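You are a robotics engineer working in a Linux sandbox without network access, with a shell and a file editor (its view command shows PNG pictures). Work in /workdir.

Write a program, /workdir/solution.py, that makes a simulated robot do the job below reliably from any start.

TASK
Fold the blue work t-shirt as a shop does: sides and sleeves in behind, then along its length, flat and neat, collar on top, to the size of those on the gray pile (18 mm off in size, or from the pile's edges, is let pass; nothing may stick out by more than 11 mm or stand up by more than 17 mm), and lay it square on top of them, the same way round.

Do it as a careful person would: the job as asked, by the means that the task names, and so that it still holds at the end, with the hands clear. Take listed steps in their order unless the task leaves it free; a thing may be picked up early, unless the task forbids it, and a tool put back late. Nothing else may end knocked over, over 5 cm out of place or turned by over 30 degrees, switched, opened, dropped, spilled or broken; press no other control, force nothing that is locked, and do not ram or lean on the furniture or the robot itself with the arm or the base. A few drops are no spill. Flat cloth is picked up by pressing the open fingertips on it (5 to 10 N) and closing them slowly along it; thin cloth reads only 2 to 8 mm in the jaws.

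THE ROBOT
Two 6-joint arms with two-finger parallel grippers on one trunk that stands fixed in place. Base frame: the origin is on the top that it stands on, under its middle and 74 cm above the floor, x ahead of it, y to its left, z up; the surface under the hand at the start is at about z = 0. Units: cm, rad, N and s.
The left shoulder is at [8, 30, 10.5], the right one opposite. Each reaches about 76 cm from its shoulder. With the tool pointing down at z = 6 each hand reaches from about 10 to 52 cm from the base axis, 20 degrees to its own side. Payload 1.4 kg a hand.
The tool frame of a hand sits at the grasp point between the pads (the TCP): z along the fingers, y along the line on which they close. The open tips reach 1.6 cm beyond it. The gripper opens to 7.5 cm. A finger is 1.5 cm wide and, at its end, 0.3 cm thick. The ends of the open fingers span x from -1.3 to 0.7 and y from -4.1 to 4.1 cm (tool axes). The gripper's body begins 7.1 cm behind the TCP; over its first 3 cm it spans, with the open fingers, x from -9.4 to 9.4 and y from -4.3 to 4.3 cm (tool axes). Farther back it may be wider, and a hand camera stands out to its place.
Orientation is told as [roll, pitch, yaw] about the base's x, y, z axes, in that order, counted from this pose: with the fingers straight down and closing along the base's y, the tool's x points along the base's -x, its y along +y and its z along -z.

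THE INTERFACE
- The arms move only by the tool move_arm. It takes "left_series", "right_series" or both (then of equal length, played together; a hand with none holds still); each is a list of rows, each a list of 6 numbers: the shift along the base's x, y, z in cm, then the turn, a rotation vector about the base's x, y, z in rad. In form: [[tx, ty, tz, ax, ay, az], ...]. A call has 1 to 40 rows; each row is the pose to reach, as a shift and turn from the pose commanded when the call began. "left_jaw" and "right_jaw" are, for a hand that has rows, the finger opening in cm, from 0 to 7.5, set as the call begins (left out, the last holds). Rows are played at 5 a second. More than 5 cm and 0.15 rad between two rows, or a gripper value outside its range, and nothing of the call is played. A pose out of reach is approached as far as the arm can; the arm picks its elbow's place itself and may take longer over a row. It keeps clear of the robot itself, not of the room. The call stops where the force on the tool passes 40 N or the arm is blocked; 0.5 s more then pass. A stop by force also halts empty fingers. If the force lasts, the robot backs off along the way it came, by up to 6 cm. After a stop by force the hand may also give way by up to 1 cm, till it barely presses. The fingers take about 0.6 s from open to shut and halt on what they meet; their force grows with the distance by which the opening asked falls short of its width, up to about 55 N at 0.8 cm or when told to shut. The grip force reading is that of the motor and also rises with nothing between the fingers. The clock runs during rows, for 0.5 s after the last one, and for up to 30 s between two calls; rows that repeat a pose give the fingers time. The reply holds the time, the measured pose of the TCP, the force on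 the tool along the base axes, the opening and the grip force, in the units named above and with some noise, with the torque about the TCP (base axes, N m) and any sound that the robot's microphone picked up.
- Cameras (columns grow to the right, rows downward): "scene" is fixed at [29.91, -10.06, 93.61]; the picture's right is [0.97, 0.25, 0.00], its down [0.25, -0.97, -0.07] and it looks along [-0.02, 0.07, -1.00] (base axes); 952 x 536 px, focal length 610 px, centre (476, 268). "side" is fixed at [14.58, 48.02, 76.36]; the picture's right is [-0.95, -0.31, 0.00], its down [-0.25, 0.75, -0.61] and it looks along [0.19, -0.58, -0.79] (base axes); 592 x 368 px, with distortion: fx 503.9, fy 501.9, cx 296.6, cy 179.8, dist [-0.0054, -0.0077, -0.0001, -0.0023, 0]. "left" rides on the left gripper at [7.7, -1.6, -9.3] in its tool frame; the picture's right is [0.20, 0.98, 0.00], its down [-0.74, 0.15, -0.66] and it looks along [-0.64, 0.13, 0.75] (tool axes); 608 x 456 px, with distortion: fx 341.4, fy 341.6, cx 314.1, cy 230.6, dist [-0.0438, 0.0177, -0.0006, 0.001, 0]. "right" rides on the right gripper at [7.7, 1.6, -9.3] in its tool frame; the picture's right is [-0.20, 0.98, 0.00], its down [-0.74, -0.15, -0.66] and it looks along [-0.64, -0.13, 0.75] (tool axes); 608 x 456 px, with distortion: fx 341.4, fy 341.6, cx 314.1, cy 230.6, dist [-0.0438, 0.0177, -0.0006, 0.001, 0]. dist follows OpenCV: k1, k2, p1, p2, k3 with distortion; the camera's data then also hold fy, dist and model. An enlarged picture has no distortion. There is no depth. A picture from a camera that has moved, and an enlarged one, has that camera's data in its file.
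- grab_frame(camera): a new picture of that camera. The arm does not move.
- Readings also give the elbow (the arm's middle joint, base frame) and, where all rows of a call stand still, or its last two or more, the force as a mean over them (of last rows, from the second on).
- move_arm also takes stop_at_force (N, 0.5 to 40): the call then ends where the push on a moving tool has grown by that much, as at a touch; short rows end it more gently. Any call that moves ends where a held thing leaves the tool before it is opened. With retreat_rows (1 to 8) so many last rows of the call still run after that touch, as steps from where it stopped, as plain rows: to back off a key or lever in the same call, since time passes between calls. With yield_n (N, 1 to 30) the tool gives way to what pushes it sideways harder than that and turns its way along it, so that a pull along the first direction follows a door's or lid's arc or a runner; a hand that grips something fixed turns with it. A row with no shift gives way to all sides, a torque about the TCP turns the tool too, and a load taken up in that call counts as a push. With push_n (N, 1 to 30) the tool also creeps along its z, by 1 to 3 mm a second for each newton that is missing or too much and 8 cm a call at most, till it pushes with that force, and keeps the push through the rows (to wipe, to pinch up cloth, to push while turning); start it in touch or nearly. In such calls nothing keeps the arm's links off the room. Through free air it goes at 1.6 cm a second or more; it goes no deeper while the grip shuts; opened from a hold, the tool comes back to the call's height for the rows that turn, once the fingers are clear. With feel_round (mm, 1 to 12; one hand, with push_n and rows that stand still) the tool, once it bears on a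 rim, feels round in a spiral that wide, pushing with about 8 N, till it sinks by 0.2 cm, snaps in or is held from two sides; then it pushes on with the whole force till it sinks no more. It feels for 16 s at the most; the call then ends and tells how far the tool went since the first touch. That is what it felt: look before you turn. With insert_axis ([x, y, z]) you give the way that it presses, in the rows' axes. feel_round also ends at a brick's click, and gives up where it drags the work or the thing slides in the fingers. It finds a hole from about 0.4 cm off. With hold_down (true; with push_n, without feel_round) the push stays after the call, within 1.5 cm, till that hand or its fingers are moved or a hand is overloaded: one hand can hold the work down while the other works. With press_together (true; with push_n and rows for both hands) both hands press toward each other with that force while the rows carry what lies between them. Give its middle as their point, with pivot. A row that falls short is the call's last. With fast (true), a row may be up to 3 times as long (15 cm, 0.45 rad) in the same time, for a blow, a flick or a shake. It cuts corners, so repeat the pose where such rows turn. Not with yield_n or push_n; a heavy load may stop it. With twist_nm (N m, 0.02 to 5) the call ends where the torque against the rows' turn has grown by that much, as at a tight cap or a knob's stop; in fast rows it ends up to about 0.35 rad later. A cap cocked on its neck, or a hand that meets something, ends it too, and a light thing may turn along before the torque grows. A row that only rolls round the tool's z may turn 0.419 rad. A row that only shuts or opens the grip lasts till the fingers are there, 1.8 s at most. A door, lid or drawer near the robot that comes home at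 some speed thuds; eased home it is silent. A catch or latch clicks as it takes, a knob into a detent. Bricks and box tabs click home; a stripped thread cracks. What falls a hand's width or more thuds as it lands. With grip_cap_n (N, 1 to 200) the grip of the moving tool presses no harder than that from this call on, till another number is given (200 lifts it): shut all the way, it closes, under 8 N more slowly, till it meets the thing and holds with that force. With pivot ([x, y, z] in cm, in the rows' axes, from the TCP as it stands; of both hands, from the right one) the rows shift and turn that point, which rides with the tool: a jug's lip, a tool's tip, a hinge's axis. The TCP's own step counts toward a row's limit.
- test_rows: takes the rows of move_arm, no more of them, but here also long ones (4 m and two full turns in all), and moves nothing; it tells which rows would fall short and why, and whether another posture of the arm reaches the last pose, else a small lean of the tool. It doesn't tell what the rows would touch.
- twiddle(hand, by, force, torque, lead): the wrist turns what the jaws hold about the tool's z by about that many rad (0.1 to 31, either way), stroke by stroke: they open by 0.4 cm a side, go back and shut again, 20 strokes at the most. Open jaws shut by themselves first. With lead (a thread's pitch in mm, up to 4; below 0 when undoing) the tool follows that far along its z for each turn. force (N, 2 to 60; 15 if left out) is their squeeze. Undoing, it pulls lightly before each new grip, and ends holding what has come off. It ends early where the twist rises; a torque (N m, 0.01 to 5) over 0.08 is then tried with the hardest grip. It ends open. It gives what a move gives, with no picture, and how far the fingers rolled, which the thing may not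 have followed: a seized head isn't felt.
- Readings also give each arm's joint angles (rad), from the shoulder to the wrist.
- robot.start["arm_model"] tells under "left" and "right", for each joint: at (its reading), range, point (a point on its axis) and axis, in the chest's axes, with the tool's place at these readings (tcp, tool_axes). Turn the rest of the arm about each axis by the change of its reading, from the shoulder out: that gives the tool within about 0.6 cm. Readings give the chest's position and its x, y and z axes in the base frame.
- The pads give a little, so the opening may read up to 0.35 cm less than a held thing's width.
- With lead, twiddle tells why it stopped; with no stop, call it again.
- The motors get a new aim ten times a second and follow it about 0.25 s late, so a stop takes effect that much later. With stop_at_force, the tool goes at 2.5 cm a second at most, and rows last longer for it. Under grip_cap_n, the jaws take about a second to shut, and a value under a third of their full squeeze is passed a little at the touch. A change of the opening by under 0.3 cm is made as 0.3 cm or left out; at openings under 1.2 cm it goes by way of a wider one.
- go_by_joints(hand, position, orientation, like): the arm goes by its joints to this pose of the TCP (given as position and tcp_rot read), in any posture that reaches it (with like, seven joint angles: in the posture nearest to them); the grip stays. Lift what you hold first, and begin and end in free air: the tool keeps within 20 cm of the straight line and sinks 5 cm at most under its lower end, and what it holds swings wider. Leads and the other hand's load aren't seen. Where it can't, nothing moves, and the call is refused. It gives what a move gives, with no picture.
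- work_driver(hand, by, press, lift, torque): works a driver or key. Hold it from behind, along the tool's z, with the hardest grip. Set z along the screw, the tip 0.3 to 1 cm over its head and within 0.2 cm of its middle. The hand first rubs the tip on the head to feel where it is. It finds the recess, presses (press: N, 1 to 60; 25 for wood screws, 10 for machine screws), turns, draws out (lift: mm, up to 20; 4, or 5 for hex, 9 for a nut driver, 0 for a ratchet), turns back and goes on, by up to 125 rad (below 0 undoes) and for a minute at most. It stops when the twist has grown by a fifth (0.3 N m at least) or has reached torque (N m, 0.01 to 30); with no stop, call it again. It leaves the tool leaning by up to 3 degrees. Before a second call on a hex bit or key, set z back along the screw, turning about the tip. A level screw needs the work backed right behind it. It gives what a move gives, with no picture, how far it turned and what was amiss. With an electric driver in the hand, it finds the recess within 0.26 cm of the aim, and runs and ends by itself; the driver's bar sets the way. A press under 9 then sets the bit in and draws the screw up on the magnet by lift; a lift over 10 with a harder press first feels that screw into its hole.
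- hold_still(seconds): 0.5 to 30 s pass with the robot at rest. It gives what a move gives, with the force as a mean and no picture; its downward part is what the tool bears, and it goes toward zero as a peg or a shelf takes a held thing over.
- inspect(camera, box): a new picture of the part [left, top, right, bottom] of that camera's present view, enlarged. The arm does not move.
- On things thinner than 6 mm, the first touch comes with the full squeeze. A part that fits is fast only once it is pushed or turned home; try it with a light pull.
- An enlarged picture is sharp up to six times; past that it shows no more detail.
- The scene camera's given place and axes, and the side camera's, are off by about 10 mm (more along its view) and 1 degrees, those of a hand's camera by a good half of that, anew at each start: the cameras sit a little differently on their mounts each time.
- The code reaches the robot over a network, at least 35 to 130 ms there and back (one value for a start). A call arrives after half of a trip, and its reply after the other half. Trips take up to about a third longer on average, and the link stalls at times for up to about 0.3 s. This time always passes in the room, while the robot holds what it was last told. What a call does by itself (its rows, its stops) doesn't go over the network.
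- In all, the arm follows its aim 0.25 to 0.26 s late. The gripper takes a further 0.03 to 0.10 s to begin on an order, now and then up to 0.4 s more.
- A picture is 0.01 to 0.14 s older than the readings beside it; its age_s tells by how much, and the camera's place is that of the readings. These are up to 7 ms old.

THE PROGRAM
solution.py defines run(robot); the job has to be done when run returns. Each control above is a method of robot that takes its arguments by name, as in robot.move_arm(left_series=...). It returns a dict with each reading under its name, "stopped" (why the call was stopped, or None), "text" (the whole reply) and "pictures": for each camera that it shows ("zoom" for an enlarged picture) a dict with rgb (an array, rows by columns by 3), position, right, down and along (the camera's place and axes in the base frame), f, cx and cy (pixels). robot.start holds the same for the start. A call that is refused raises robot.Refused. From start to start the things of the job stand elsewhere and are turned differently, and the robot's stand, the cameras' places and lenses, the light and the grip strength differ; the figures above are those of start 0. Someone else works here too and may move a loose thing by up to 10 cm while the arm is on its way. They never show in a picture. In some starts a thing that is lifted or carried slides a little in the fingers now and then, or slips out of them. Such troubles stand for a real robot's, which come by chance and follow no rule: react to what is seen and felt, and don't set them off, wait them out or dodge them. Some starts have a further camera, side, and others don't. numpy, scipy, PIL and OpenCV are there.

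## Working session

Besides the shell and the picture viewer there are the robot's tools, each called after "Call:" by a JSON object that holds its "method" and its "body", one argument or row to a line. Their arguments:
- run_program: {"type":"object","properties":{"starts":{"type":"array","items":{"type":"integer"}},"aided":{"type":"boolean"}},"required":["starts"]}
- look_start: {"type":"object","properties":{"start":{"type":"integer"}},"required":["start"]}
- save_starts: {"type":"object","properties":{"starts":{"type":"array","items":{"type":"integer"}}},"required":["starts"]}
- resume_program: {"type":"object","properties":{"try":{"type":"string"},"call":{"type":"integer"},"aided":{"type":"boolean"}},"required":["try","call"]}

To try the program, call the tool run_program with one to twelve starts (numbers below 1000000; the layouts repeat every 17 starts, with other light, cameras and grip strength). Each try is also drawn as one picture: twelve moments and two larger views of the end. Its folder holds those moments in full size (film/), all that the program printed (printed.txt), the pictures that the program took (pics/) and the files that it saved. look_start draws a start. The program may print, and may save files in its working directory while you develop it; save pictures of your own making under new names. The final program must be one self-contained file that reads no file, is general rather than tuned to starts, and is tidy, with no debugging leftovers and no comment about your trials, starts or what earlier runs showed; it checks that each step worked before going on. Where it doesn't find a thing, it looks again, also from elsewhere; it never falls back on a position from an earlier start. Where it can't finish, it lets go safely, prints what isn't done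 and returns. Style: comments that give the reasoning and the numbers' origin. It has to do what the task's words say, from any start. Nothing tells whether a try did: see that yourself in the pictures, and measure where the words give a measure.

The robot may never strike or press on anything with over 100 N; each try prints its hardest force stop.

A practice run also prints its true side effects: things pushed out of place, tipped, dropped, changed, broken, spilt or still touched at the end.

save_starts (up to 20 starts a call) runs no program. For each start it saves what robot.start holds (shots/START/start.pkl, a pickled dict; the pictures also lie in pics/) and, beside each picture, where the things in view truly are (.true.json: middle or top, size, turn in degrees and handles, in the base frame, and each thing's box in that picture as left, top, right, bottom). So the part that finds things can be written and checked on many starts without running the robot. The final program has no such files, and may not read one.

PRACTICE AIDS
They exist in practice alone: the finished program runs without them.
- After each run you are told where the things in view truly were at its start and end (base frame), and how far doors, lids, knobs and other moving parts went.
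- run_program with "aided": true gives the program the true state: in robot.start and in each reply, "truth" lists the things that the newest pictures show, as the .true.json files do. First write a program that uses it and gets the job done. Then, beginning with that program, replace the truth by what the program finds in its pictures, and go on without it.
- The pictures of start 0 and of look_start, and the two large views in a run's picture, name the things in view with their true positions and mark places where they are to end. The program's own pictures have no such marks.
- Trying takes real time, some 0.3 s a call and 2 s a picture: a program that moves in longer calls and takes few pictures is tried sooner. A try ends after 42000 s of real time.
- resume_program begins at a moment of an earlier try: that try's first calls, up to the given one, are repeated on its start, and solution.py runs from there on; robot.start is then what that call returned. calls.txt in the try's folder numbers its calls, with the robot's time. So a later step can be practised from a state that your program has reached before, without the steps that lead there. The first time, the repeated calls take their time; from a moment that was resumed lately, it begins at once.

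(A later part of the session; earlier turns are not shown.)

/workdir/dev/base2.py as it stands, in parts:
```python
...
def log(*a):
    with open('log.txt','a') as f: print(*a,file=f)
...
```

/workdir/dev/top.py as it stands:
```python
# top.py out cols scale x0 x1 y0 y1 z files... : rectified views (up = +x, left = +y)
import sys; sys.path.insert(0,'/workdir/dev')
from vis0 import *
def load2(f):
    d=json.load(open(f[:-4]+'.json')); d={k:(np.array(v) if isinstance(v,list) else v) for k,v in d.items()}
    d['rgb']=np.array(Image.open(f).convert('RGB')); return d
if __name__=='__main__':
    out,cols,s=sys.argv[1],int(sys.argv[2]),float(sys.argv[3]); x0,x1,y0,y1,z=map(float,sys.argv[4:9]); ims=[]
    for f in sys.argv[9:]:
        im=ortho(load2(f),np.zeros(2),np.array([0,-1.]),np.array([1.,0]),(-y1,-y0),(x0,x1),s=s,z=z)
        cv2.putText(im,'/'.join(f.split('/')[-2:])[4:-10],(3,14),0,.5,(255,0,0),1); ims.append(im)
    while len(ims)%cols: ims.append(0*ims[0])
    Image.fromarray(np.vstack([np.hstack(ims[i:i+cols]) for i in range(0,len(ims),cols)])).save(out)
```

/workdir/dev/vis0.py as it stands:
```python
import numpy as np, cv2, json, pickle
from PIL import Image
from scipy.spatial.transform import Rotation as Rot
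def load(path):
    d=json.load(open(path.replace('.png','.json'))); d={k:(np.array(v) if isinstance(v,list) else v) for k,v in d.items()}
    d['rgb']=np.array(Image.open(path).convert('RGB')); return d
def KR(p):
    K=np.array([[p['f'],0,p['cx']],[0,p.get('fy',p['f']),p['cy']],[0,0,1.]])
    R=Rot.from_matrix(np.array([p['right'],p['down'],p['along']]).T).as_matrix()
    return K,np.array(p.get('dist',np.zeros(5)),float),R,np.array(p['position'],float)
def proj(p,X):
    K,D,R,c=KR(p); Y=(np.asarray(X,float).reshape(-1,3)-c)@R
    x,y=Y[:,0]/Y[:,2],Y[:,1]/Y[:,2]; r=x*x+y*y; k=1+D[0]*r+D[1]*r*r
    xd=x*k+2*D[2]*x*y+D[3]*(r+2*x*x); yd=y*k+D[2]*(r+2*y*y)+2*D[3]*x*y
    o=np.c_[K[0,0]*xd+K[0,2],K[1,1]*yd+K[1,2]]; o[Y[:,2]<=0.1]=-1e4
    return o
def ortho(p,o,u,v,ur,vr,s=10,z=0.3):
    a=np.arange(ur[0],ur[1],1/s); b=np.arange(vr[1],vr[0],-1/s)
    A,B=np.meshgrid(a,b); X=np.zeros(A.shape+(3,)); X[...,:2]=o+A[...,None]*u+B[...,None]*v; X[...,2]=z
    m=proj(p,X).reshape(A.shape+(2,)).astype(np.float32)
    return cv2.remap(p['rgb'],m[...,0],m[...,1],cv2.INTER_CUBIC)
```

View /tmp/a.png

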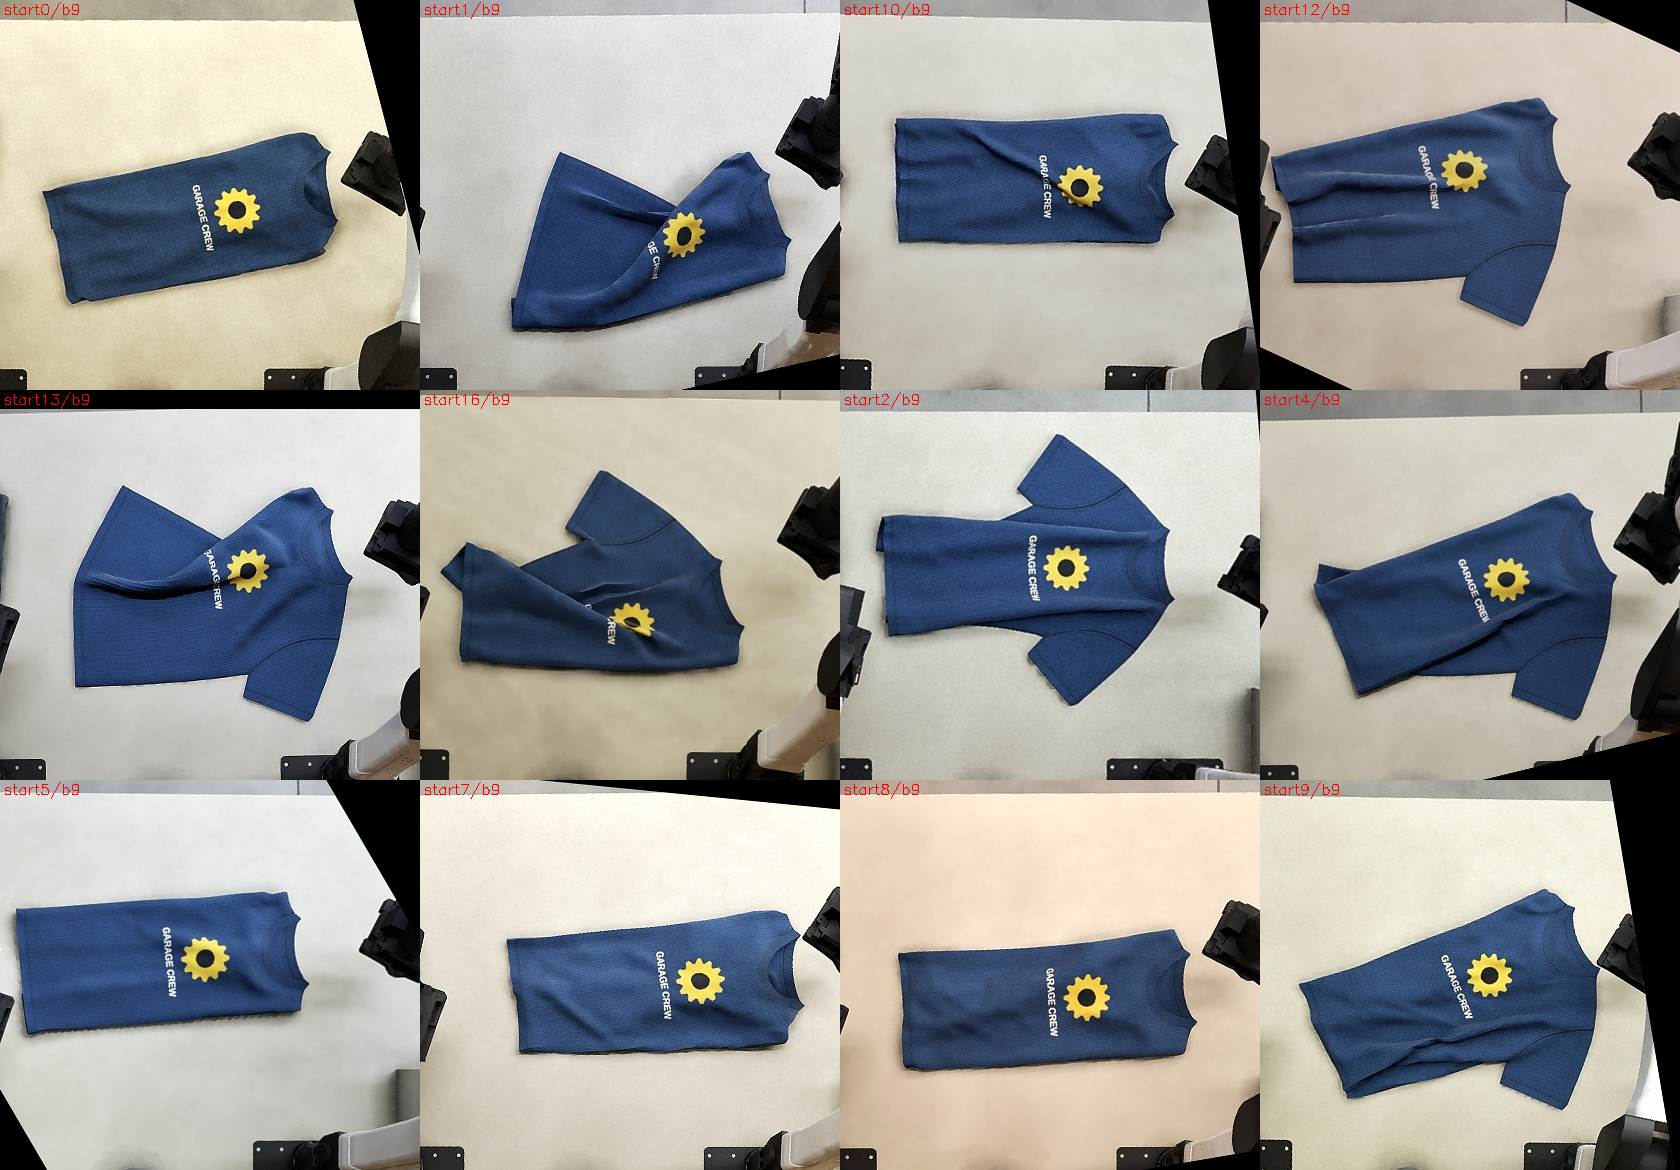

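View /tmp/b.png

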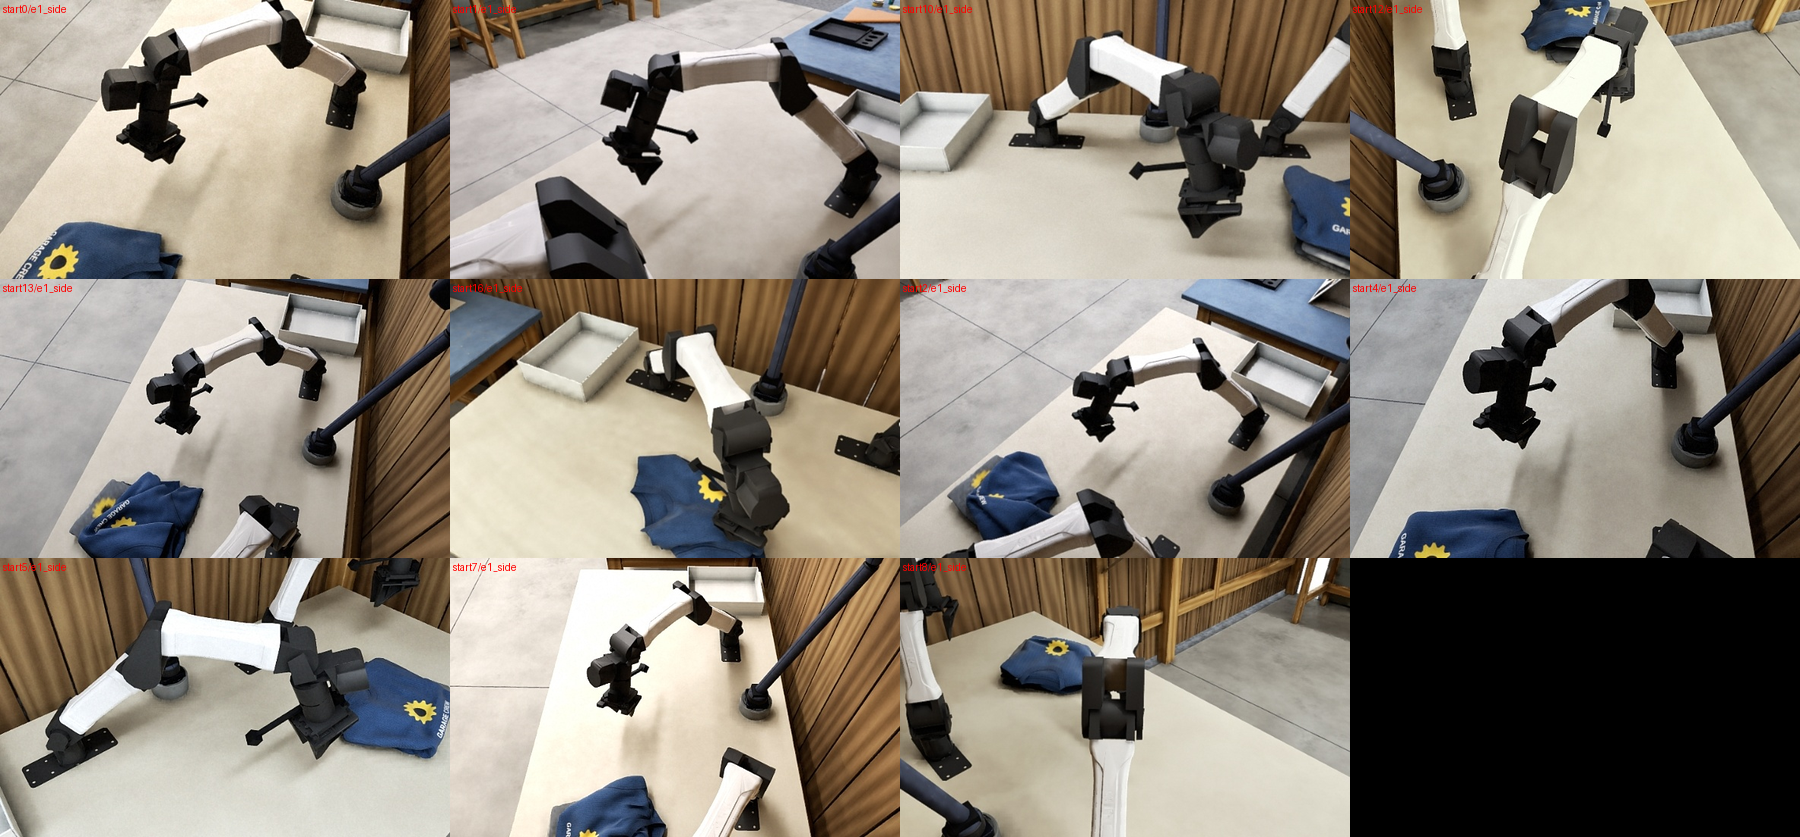

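View /tmp/c.png

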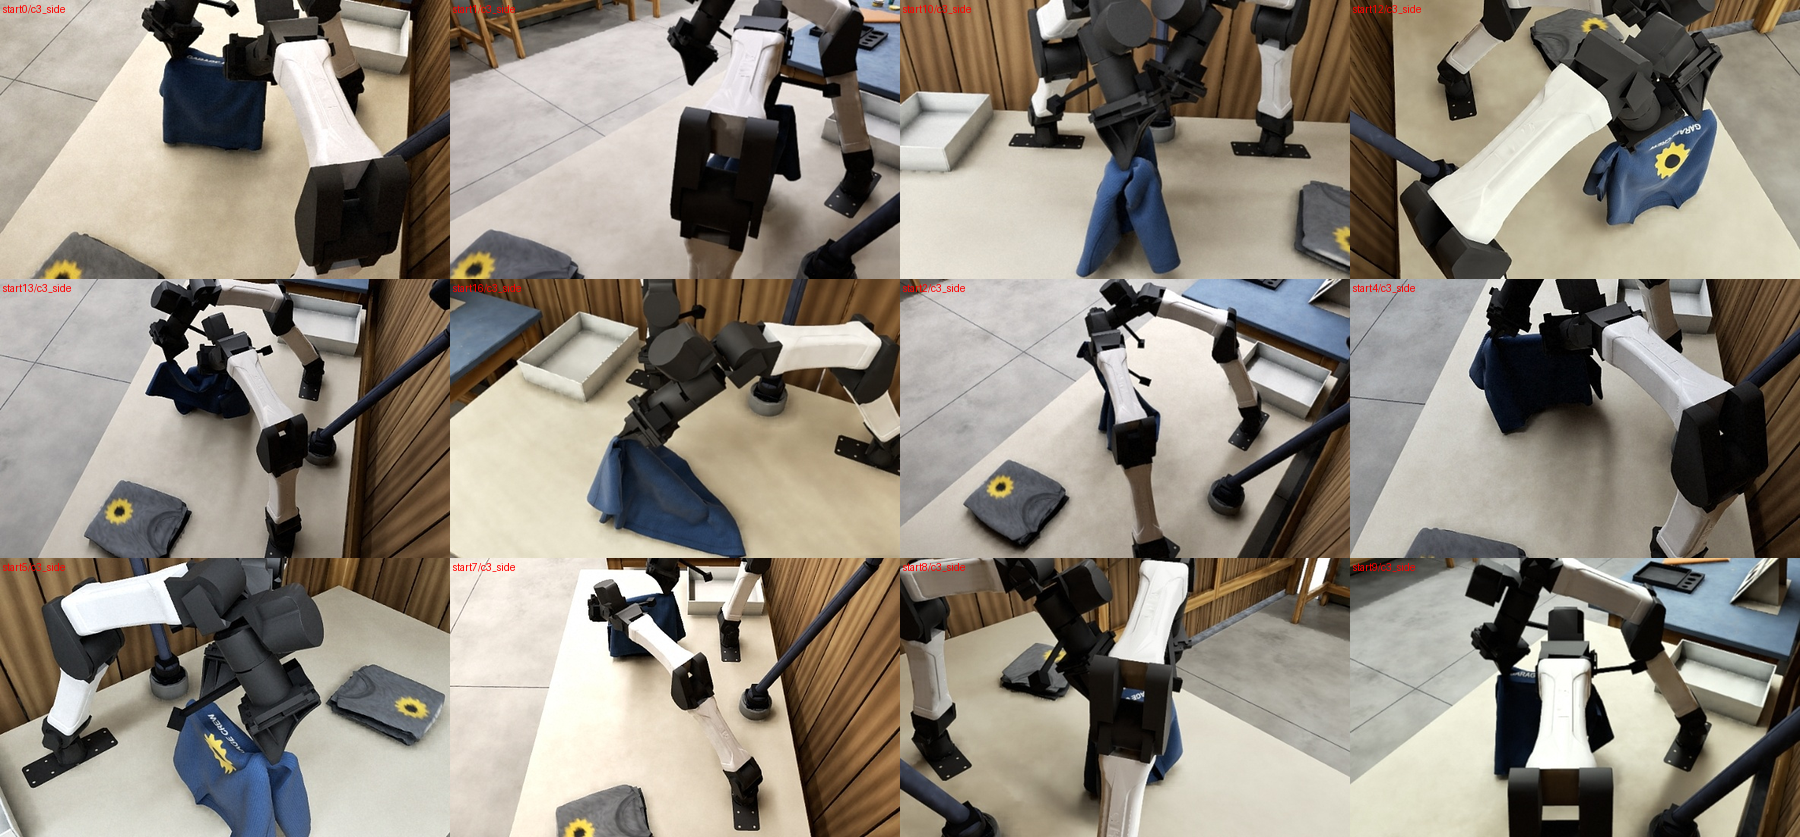

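```bash
cd /workdir; cat > dev/pinchlog.py <<'E'
import re,glob,sys,numpy as np
for d in sorted(glob.glob(f'/workdir/runs/{sys.argv[1]}_start*')):
    tag=None; R={}
    for l in open(d+'/log.txt'):
        m=re.match(r'\[\d+\] (.*?) t=([\d.]+)',l)
        if m: tag=m[1]; t=float(m[2]); continue
        m=re.match(r'\s+(left|right) ',l)
        if m:
            g=[np.array(x.replace(',',' ').split(),float) for x in re.findall(r'\[(.*?)\]',l)]; w,gf=map(float,re.search(r'w ([-\d.]+) g ([-\d.]+)',l).groups())
            R[tag,m[1]]=dict(p=g[0],o=g[1],e=g[2],eo=g[3],F=g[4],w=w,g=gf,t=t)
    for (tag,h),c in R.items():
        if tag.endswith(' close'):
            k=tag[:-6]; p=R[k+' press',h]; n=R.get((k+' leg0',h),c)
            print(f"{d.split('start')[1]:>3} {k} {h[0]} open {p['w']:.1f} b {p['o'][2]:3.0f} z {p['p'][2]:5.2f}>{c['p'][2]:5.2f} defl {p['e'][2]:.2f} F {p['F'][2]:4.1f}>{c['F'][2]:4.1f} da {p['eo'][1]:4.1f}>{c['eo'][1]:4.1f} dt {c['t']-p['t']:.1f} w {c['w']:.2f}>{n['w']:.2f} g {c['g']:4.1f}",'MISS' if n['w']<.12 else '')
E
python3 dev/pinchlog.py 005
```

```text
  0 a l open 2.5 b   0 z  0.35> 0.36 defl 0.87 F  7.1> 6.7 da  0.0> 0.1 dt 1.7 w 0.14>0.14 g 48.9 
  0 a r open 2.6 b  -0 z  0.26> 0.26 defl 0.90 F  7.6> 7.4 da -0.3>-1.3 dt 1.7 w 0.14>0.07 g 55.4 MISS
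  0 b l open 2.6 b  -0 z  0.16> 0.17 defl 1.22 F  8.6> 6.4 da  0.5> 0.6 dt 5.9 w 0.25>0.23 g 42.0 
  0 b r open 2.6 b  -1 z  0.19> 0.18 defl 1.44 F  8.7> 5.8 da -0.5>-1.6 dt 5.9 w 0.39>0.39 g 10.8 
  0 c l open 4.5 b  30 z  1.16> 1.19 defl 1.68 F  7.2> 4.0 da -1.4>-2.5 dt 5.9 w 0.30>0.28 g 54.9 
  0 c r open 4.5 b  25 z  0.86> 0.99 defl 1.61 F  9.1> 6.5 da -0.3>-0.1 dt 5.9 w 0.39>0.39 g 17.4 
  1 a l open 2.6 b   0 z  0.31> 0.30 defl 0.84 F  6.6> 6.3 da -0.1>-0.1 dt 5.9 w 0.31>0.31 g 46.2 
  1 a r open 2.6 b  -0 z  0.04> 0.02 defl 0.89 F  8.9> 8.6 da -0.2>-0.8 dt 5.9 w 0.44>0.44 g 10.8 
  1 b l open 2.6 b   0 z  0.12> 0.03 defl 1.17 F  6.8> 6.5 da  0.6> 0.3 dt 5.8 w 0.00>0.00 g 27.9 MISS
  1 b r open 2.6 b  -0 z -0.02>-0.02 defl 1.30 F  9.6> 6.6 da -0.5>-1.1 dt 5.8 w 0.36>0.36 g 20.0 
  1 c l open 4.5 b  24 z  0.72> 0.60 defl 1.69 F  7.9> 4.4 da -0.8>-1.2 dt 5.9 w 0.73>0.70 g 13.4 
  1 c r open 4.5 b  12 z  0.21> 0.23 defl 1.51 F  9.2> 7.6 da -0.2>-0.2 dt 5.9 w 0.00>0.00 g 44.3 MISS
 10 a l open 2.6 b   0 z  0.18> 0.18 defl 1.47 F  8.1> 7.0 da  0.8> 1.4 dt 1.5 w 0.23>0.23 g 34.6 
 10 a r open 2.6 b  -1 z  0.29> 0.27 defl 1.67 F  7.8> 6.1 da -0.8>-2.1 dt 1.5 w 0.18>0.18 g 54.9 
 10 b l open 2.6 b   0 z  0.19> 0.20 defl 1.18 F  7.2> 5.8 da  0.7> 1.1 dt 5.6 w 0.37>0.37 g 19.0 
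 10 b r open 2.6 b  -0 z  0.15> 0.14 defl 1.03 F  8.6> 6.5 da -0.5>-1.5 dt 5.6 w 0.16>0.14 g 55.3 
 10 c l open 4.5 b  30 z  1.02> 1.11 defl 1.70 F  7.0> 4.0 da -0.8>-2.1 dt 2.3 w 0.28>0.28 g 55.6 
 10 c r open 4.5 b  19 z  0.95> 1.03 defl 1.84 F  9.1> 7.3 da -0.8>-1.4 dt 2.3 w 0.51>0.51 g 55.3 
 12 a l open 2.6 b  -0 z  0.05> 0.04 defl 0.90 F  7.7> 7.9 da  0.1> 0.6 dt 5.7 w 0.18>0.18 g 28.2 
 12 a r open 2.6 b   0 z -0.07>-0.19 defl 0.98 F  7.8> 6.4 da -0.2>-0.1 dt 5.7 w 0.00>0.00 g 18.4 MISS
 12 b l open 2.6 b   0 z -0.03> 0.00 defl 1.30 F  7.3> 6.2 da  0.4> 0.8 dt 5.7 w 0.31>0.31 g 50.9 
 12 b r open 2.6 b  -0 z -0.13>-0.17 defl 1.59 F  8.7> 5.9 da -0.7>-1.6 dt 5.7 w 0.42>0.39 g 11.5 
 12 c l open 4.5 b  19 z  0.69> 0.75 defl 1.88 F  7.6> 3.7 da -1.2>-1.6 dt 5.7 w 0.75>0.73 g 11.7 
 12 c r open 4.5 b  44 z -0.24>-0.37 defl 1.17 F  5.4> 2.8 da  1.2> 1.0 dt 5.7 w 0.31>0.31 g 51.8 
 12 d l open 5.5 b  -0 z  0.47> 0.50 defl 1.08 F  7.6> 5.6 da -0.5>-1.5 dt 5.6 w 0.78>0.75 g  8.6 
 13 a l open 1.9 b   0 z  0.11> 0.09 defl 0.87 F  7.3> 7.2 da  0.3> 0.4 dt 6.0 w 0.00>0.00 g  2.8 MISS
 13 a r open 2.0 b   0 z  0.14> 0.12 defl 0.91 F  7.5> 6.5 da -0.2>-1.1 dt 6.0 w 0.12>0.09 g  1.5 MISS
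 13 b l open 2.0 b  -0 z  0.02> 0.02 defl 1.51 F  8.8> 6.2 da  0.5> 0.5 dt 5.9 w 0.09>0.06 g  1.4 MISS
 13 b r open 2.0 b  -0 z  0.08> 0.13 defl 1.56 F  8.8> 5.0 da -1.0>-1.5 dt 5.9 w 0.33>0.30 g 18.2 
 13 c l open 4.5 b  37 z  0.85> 0.84 defl 1.69 F  6.1> 4.4 da -0.9>-1.1 dt 5.9 w 0.39>0.39 g 12.3 
 13 c r open 4.5 b  26 z  0.96> 0.94 defl 1.86 F  6.6> 5.3 da -0.3>-0.1 dt 5.9 w 0.21>0.21 g 53.3 
 16 a l open 2.5 b   0 z  0.36> 0.37 defl 0.90 F  8.6> 9.2 da -0.1> 0.6 dt 1.5 w 0.17>0.17 g 55.8 
 16 a r open 2.6 b  -0 z  0.18> 0.20 defl 0.86 F  8.2> 7.6 da -0.5>-1.4 dt 1.5 w 0.28>0.24 g 53.0 
 16 b l open 2.6 b  -0 z  0.22> 0.21 defl 1.36 F  8.5> 7.5 da  0.2> 0.9 dt 1.5 w 0.24>0.24 g 51.0 
 16 b r open 2.5 b  -0 z  0.13> 0.10 defl 1.36 F  8.8> 5.4 da -0.3>-1.7 dt 1.5 w 0.00>0.00 g 43.2 MISS
 16 c l open 4.5 b  10 z  0.35> 0.37 defl 1.69 F 10.0> 4.7 da  1.4> 0.3 dt 5.7 w 0.28>0.24 g 55.9 
 16 c r open 4.4 b  25 z  1.28> 1.02 defl 1.22 F 10.1> 6.4 da -3.4> 1.4 dt 5.7 w 0.00>0.00 g  0.7 MISS
 16 d l open 5.5 b   0 z  1.01> 0.86 defl 0.96 F -0.2>-0.6 da -1.3>-1.2 dt 1.2 w 0.00>0.00 g 41.9 MISS
  2 a l open 2.6 b  -0 z -0.01> 0.01 defl 1.47 F  8.0> 4.7 da  0.6> 1.5 dt 5.8 w 0.39>0.35 g 12.7 
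  2 a r open 2.6 b  -0 z -0.27>-0.36 defl 1.46 F  6.9> 3.7 da -0.5>-0.7 dt 5.8 w 0.00>0.00 g 32.5 MISS
  2 b l open 2.5 b   0 z  0.01> 0.04 defl 1.11 F  9.0> 6.9 da  0.5> 1.3 dt 5.8 w 0.20>0.20 g 58.2 
  2 b r open 2.6 b  -0 z -0.14>-0.23 defl 0.98 F 10.0> 6.4 da -0.3>-0.2 dt 5.8 w 0.00>0.00 g 28.5 MISS
  2 c l open 4.5 b  38 z  1.15> 1.13 defl 1.98 F  5.0> 2.7 da -1.8>-2.0 dt 5.8 w 0.39>0.35 g  8.0 
  2 c r open 4.5 b  32 z -0.25>-0.37 defl 1.55 F  3.9> 2.1 da -0.6>-0.5 dt 5.8 w 0.23>0.20 g 58.4 
  4 a l open 2.6 b   1 z  0.36> 0.36 defl 0.97 F  9.1> 6.8 da  0.1> 0.3 dt 5.7 w 0.43>0.43 g 17.4 
  4 a r open 2.6 b  -1 z -0.20>-0.32 defl 0.94 F  9.0> 7.2 da -0.6>-0.5 dt 5.7 w 0.00>0.00 g 26.6 MISS
  4 b l open 2.6 b   0 z  0.10> 0.12 defl 1.25 F  7.6> 5.4 da  0.3> 0.8 dt 1.5 w 0.20>0.20 g 37.0 
  4 b r open 2.6 b  -1 z -0.22>-0.27 defl 1.54 F  8.4> 6.5 da -0.8>-1.2 dt 1.5 w 0.25>0.25 g 51.6 
  4 c l open 4.5 b  18 z  1.25> 1.26 defl 1.76 F  5.3> 3.3 da -1.0>-1.7 dt 5.7 w 0.69>0.62 g 12.7 
  4 c r open 4.5 b  42 z  0.47> 0.37 defl 1.75 F  5.8> 4.5 da -0.8>-0.4 dt 5.7 w 0.29>0.28 g 54.9 
  5 a l open 2.5 b   0 z  0.21> 0.23 defl 1.36 F  8.7> 5.8 da  0.3> 1.0 dt 1.7 w 0.18>0.18 g 49.1 
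  5 a r open 2.6 b  -0 z -0.02> 0.01 defl 1.60 F  7.7> 4.9 da -0.5>-0.8 dt 1.7 w 0.33>0.33 g 40.1 
  5 b l open 2.6 b   0 z  0.27> 0.27 defl 1.13 F  7.7> 7.7 da  0.2> 0.9 dt 5.9 w 0.27>0.24 g 50.7 
  5 b r open 2.6 b   0 z  0.01>-0.01 defl 1.10 F  9.4> 7.7 da -0.2>-0.9 dt 5.9 w 0.39>0.39 g 17.9 
  5 c l open 6.0 b  24 z  0.84> 0.85 defl 1.59 F  7.3> 3.8 da -0.8>-3.0 dt 2.7 w 0.48>0.45 g 51.0 
  5 c r open 6.0 b  26 z  0.65> 0.60 defl 1.81 F  8.4> 3.4 da -0.4> 0.3 dt 2.7 w 0.48>0.48 g 51.4 
  7 a l open 2.6 b   0 z  0.10> 0.09 defl 1.02 F  9.4> 7.1 da  0.1> 0.3 dt 5.8 w 0.17>0.14 g 29.7 
  7 a r open 2.6 b  -0 z -0.06>-0.04 defl 0.93 F  9.8> 8.2 da -0.2>-0.9 dt 5.8 w 0.14>0.12 g 35.2 
  7 b l open 2.6 b   0 z  0.07> 0.05 defl 1.42 F  8.7> 6.7 da  0.7> 0.9 dt 5.9 w 0.24>0.24 g  9.3 
  7 b r open 2.6 b  -0 z -0.05>-0.02 defl 1.39 F  6.3> 6.9 da -0.3>-0.9 dt 5.9 w 0.29>0.29 g 50.7 
  7 c l open 4.5 b  32 z  1.02> 1.02 defl 2.05 F  5.8> 5.1 da -1.7>-1.9 dt 5.9 w 0.24>0.22 g 57.9 
  7 c r open 4.5 b  38 z  0.63> 0.61 defl 1.08 F  5.3> 4.1 da  0.9> 0.8 dt 5.9 w 0.38>0.36 g  9.0 
  7 d l open 5.5 b  -1 z  0.62> 0.70 defl 1.36 F 11.0> 5.1 da -0.8>-1.8 dt 2.1 w 0.46>0.46 g 57.6 
  8 a l open 2.6 b  -0 z  0.28> 0.27 defl 0.86 F  7.5> 6.9 da  0.1> 0.7 dt 6.0 w 0.34>0.32 g 14.0 
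  8 a r open 2.6 b  -0 z  0.43> 0.42 defl 0.90 F  8.7> 8.6 da -0.7>-1.9 dt 6.0 w 0.32>0.29 g 49.9 
  8 b l open 2.6 b   0 z  0.21> 0.20 defl 1.34 F  8.9> 7.5 da  0.5> 1.4 dt 1.3 w 0.13>0.11 g 50.2 MISS
  8 b r open 2.6 b  -0 z  0.37> 0.37 defl 1.31 F  7.6> 5.6 da -0.4>-1.1 dt 1.3 w 0.32>0.29 g 50.1 
  8 c l open 4.5 b  18 z  0.87> 0.97 defl 1.61 F  8.4> 5.9 da -0.9>-2.1 dt 6.0 w 0.82>0.73 g 11.2 
  8 c r open 4.5 b  12 z  0.33> 0.41 defl 1.57 F  8.8> 7.5 da -0.2> 0.6 dt 6.0 w 0.23>0.23 g 49.2 
  9 a l open 2.0 b  -0 z  0.34> 0.34 defl 0.86 F  9.1> 7.5 da -0.3> 0.0 dt 5.7 w 0.18>0.16 g 17.4 
  9 a r open 2.0 b  -1 z  0.21> 0.19 defl 0.91 F  8.6> 7.1 da -0.3>-0.6 dt 5.7 w 0.00>0.00 g  2.5 MISS
  9 b l open 2.0 b   0 z  0.16> 0.17 defl 1.14 F  9.2> 7.1 da  0.5> 0.6 dt 5.7 w 0.20>0.18 g 10.6 
  9 b r open 2.0 b  -0 z  0.15> 0.18 defl 1.61 F  8.2> 6.4 da -0.5>-1.2 dt 5.7 w 0.36>0.34 g 16.1 
  9 c l open 3.5 b  28 z  1.16> 1.12 defl 1.68 F  6.0> 4.6 da -2.3>-2.0 dt 1.7 w 0.20>0.20 g 56.2 
  9 c r open 3.5 b  28 z  0.52> 0.52 defl 1.52 F  4.9> 3.5 da -1.0>-0.4 dt 1.7 w 0.18>0.18 g 56.1 
```

```bash
cd /workdir; python3 dev/top.py /tmp/a.png 5 6 10 70 0 60 4 $(for s in 0 5 8 10; do for t in c5 c6 c9 d8 e1; do echo runs/005_start$s/${t}_scene.jpg; done; done); python3 dev/top.py /tmp/b.png 3 6 10 70 -35 60 2 runs/005_start7/{c9,d2,d3,d4,d5,e1}_scene.jpg
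```

```text
(no output)
```

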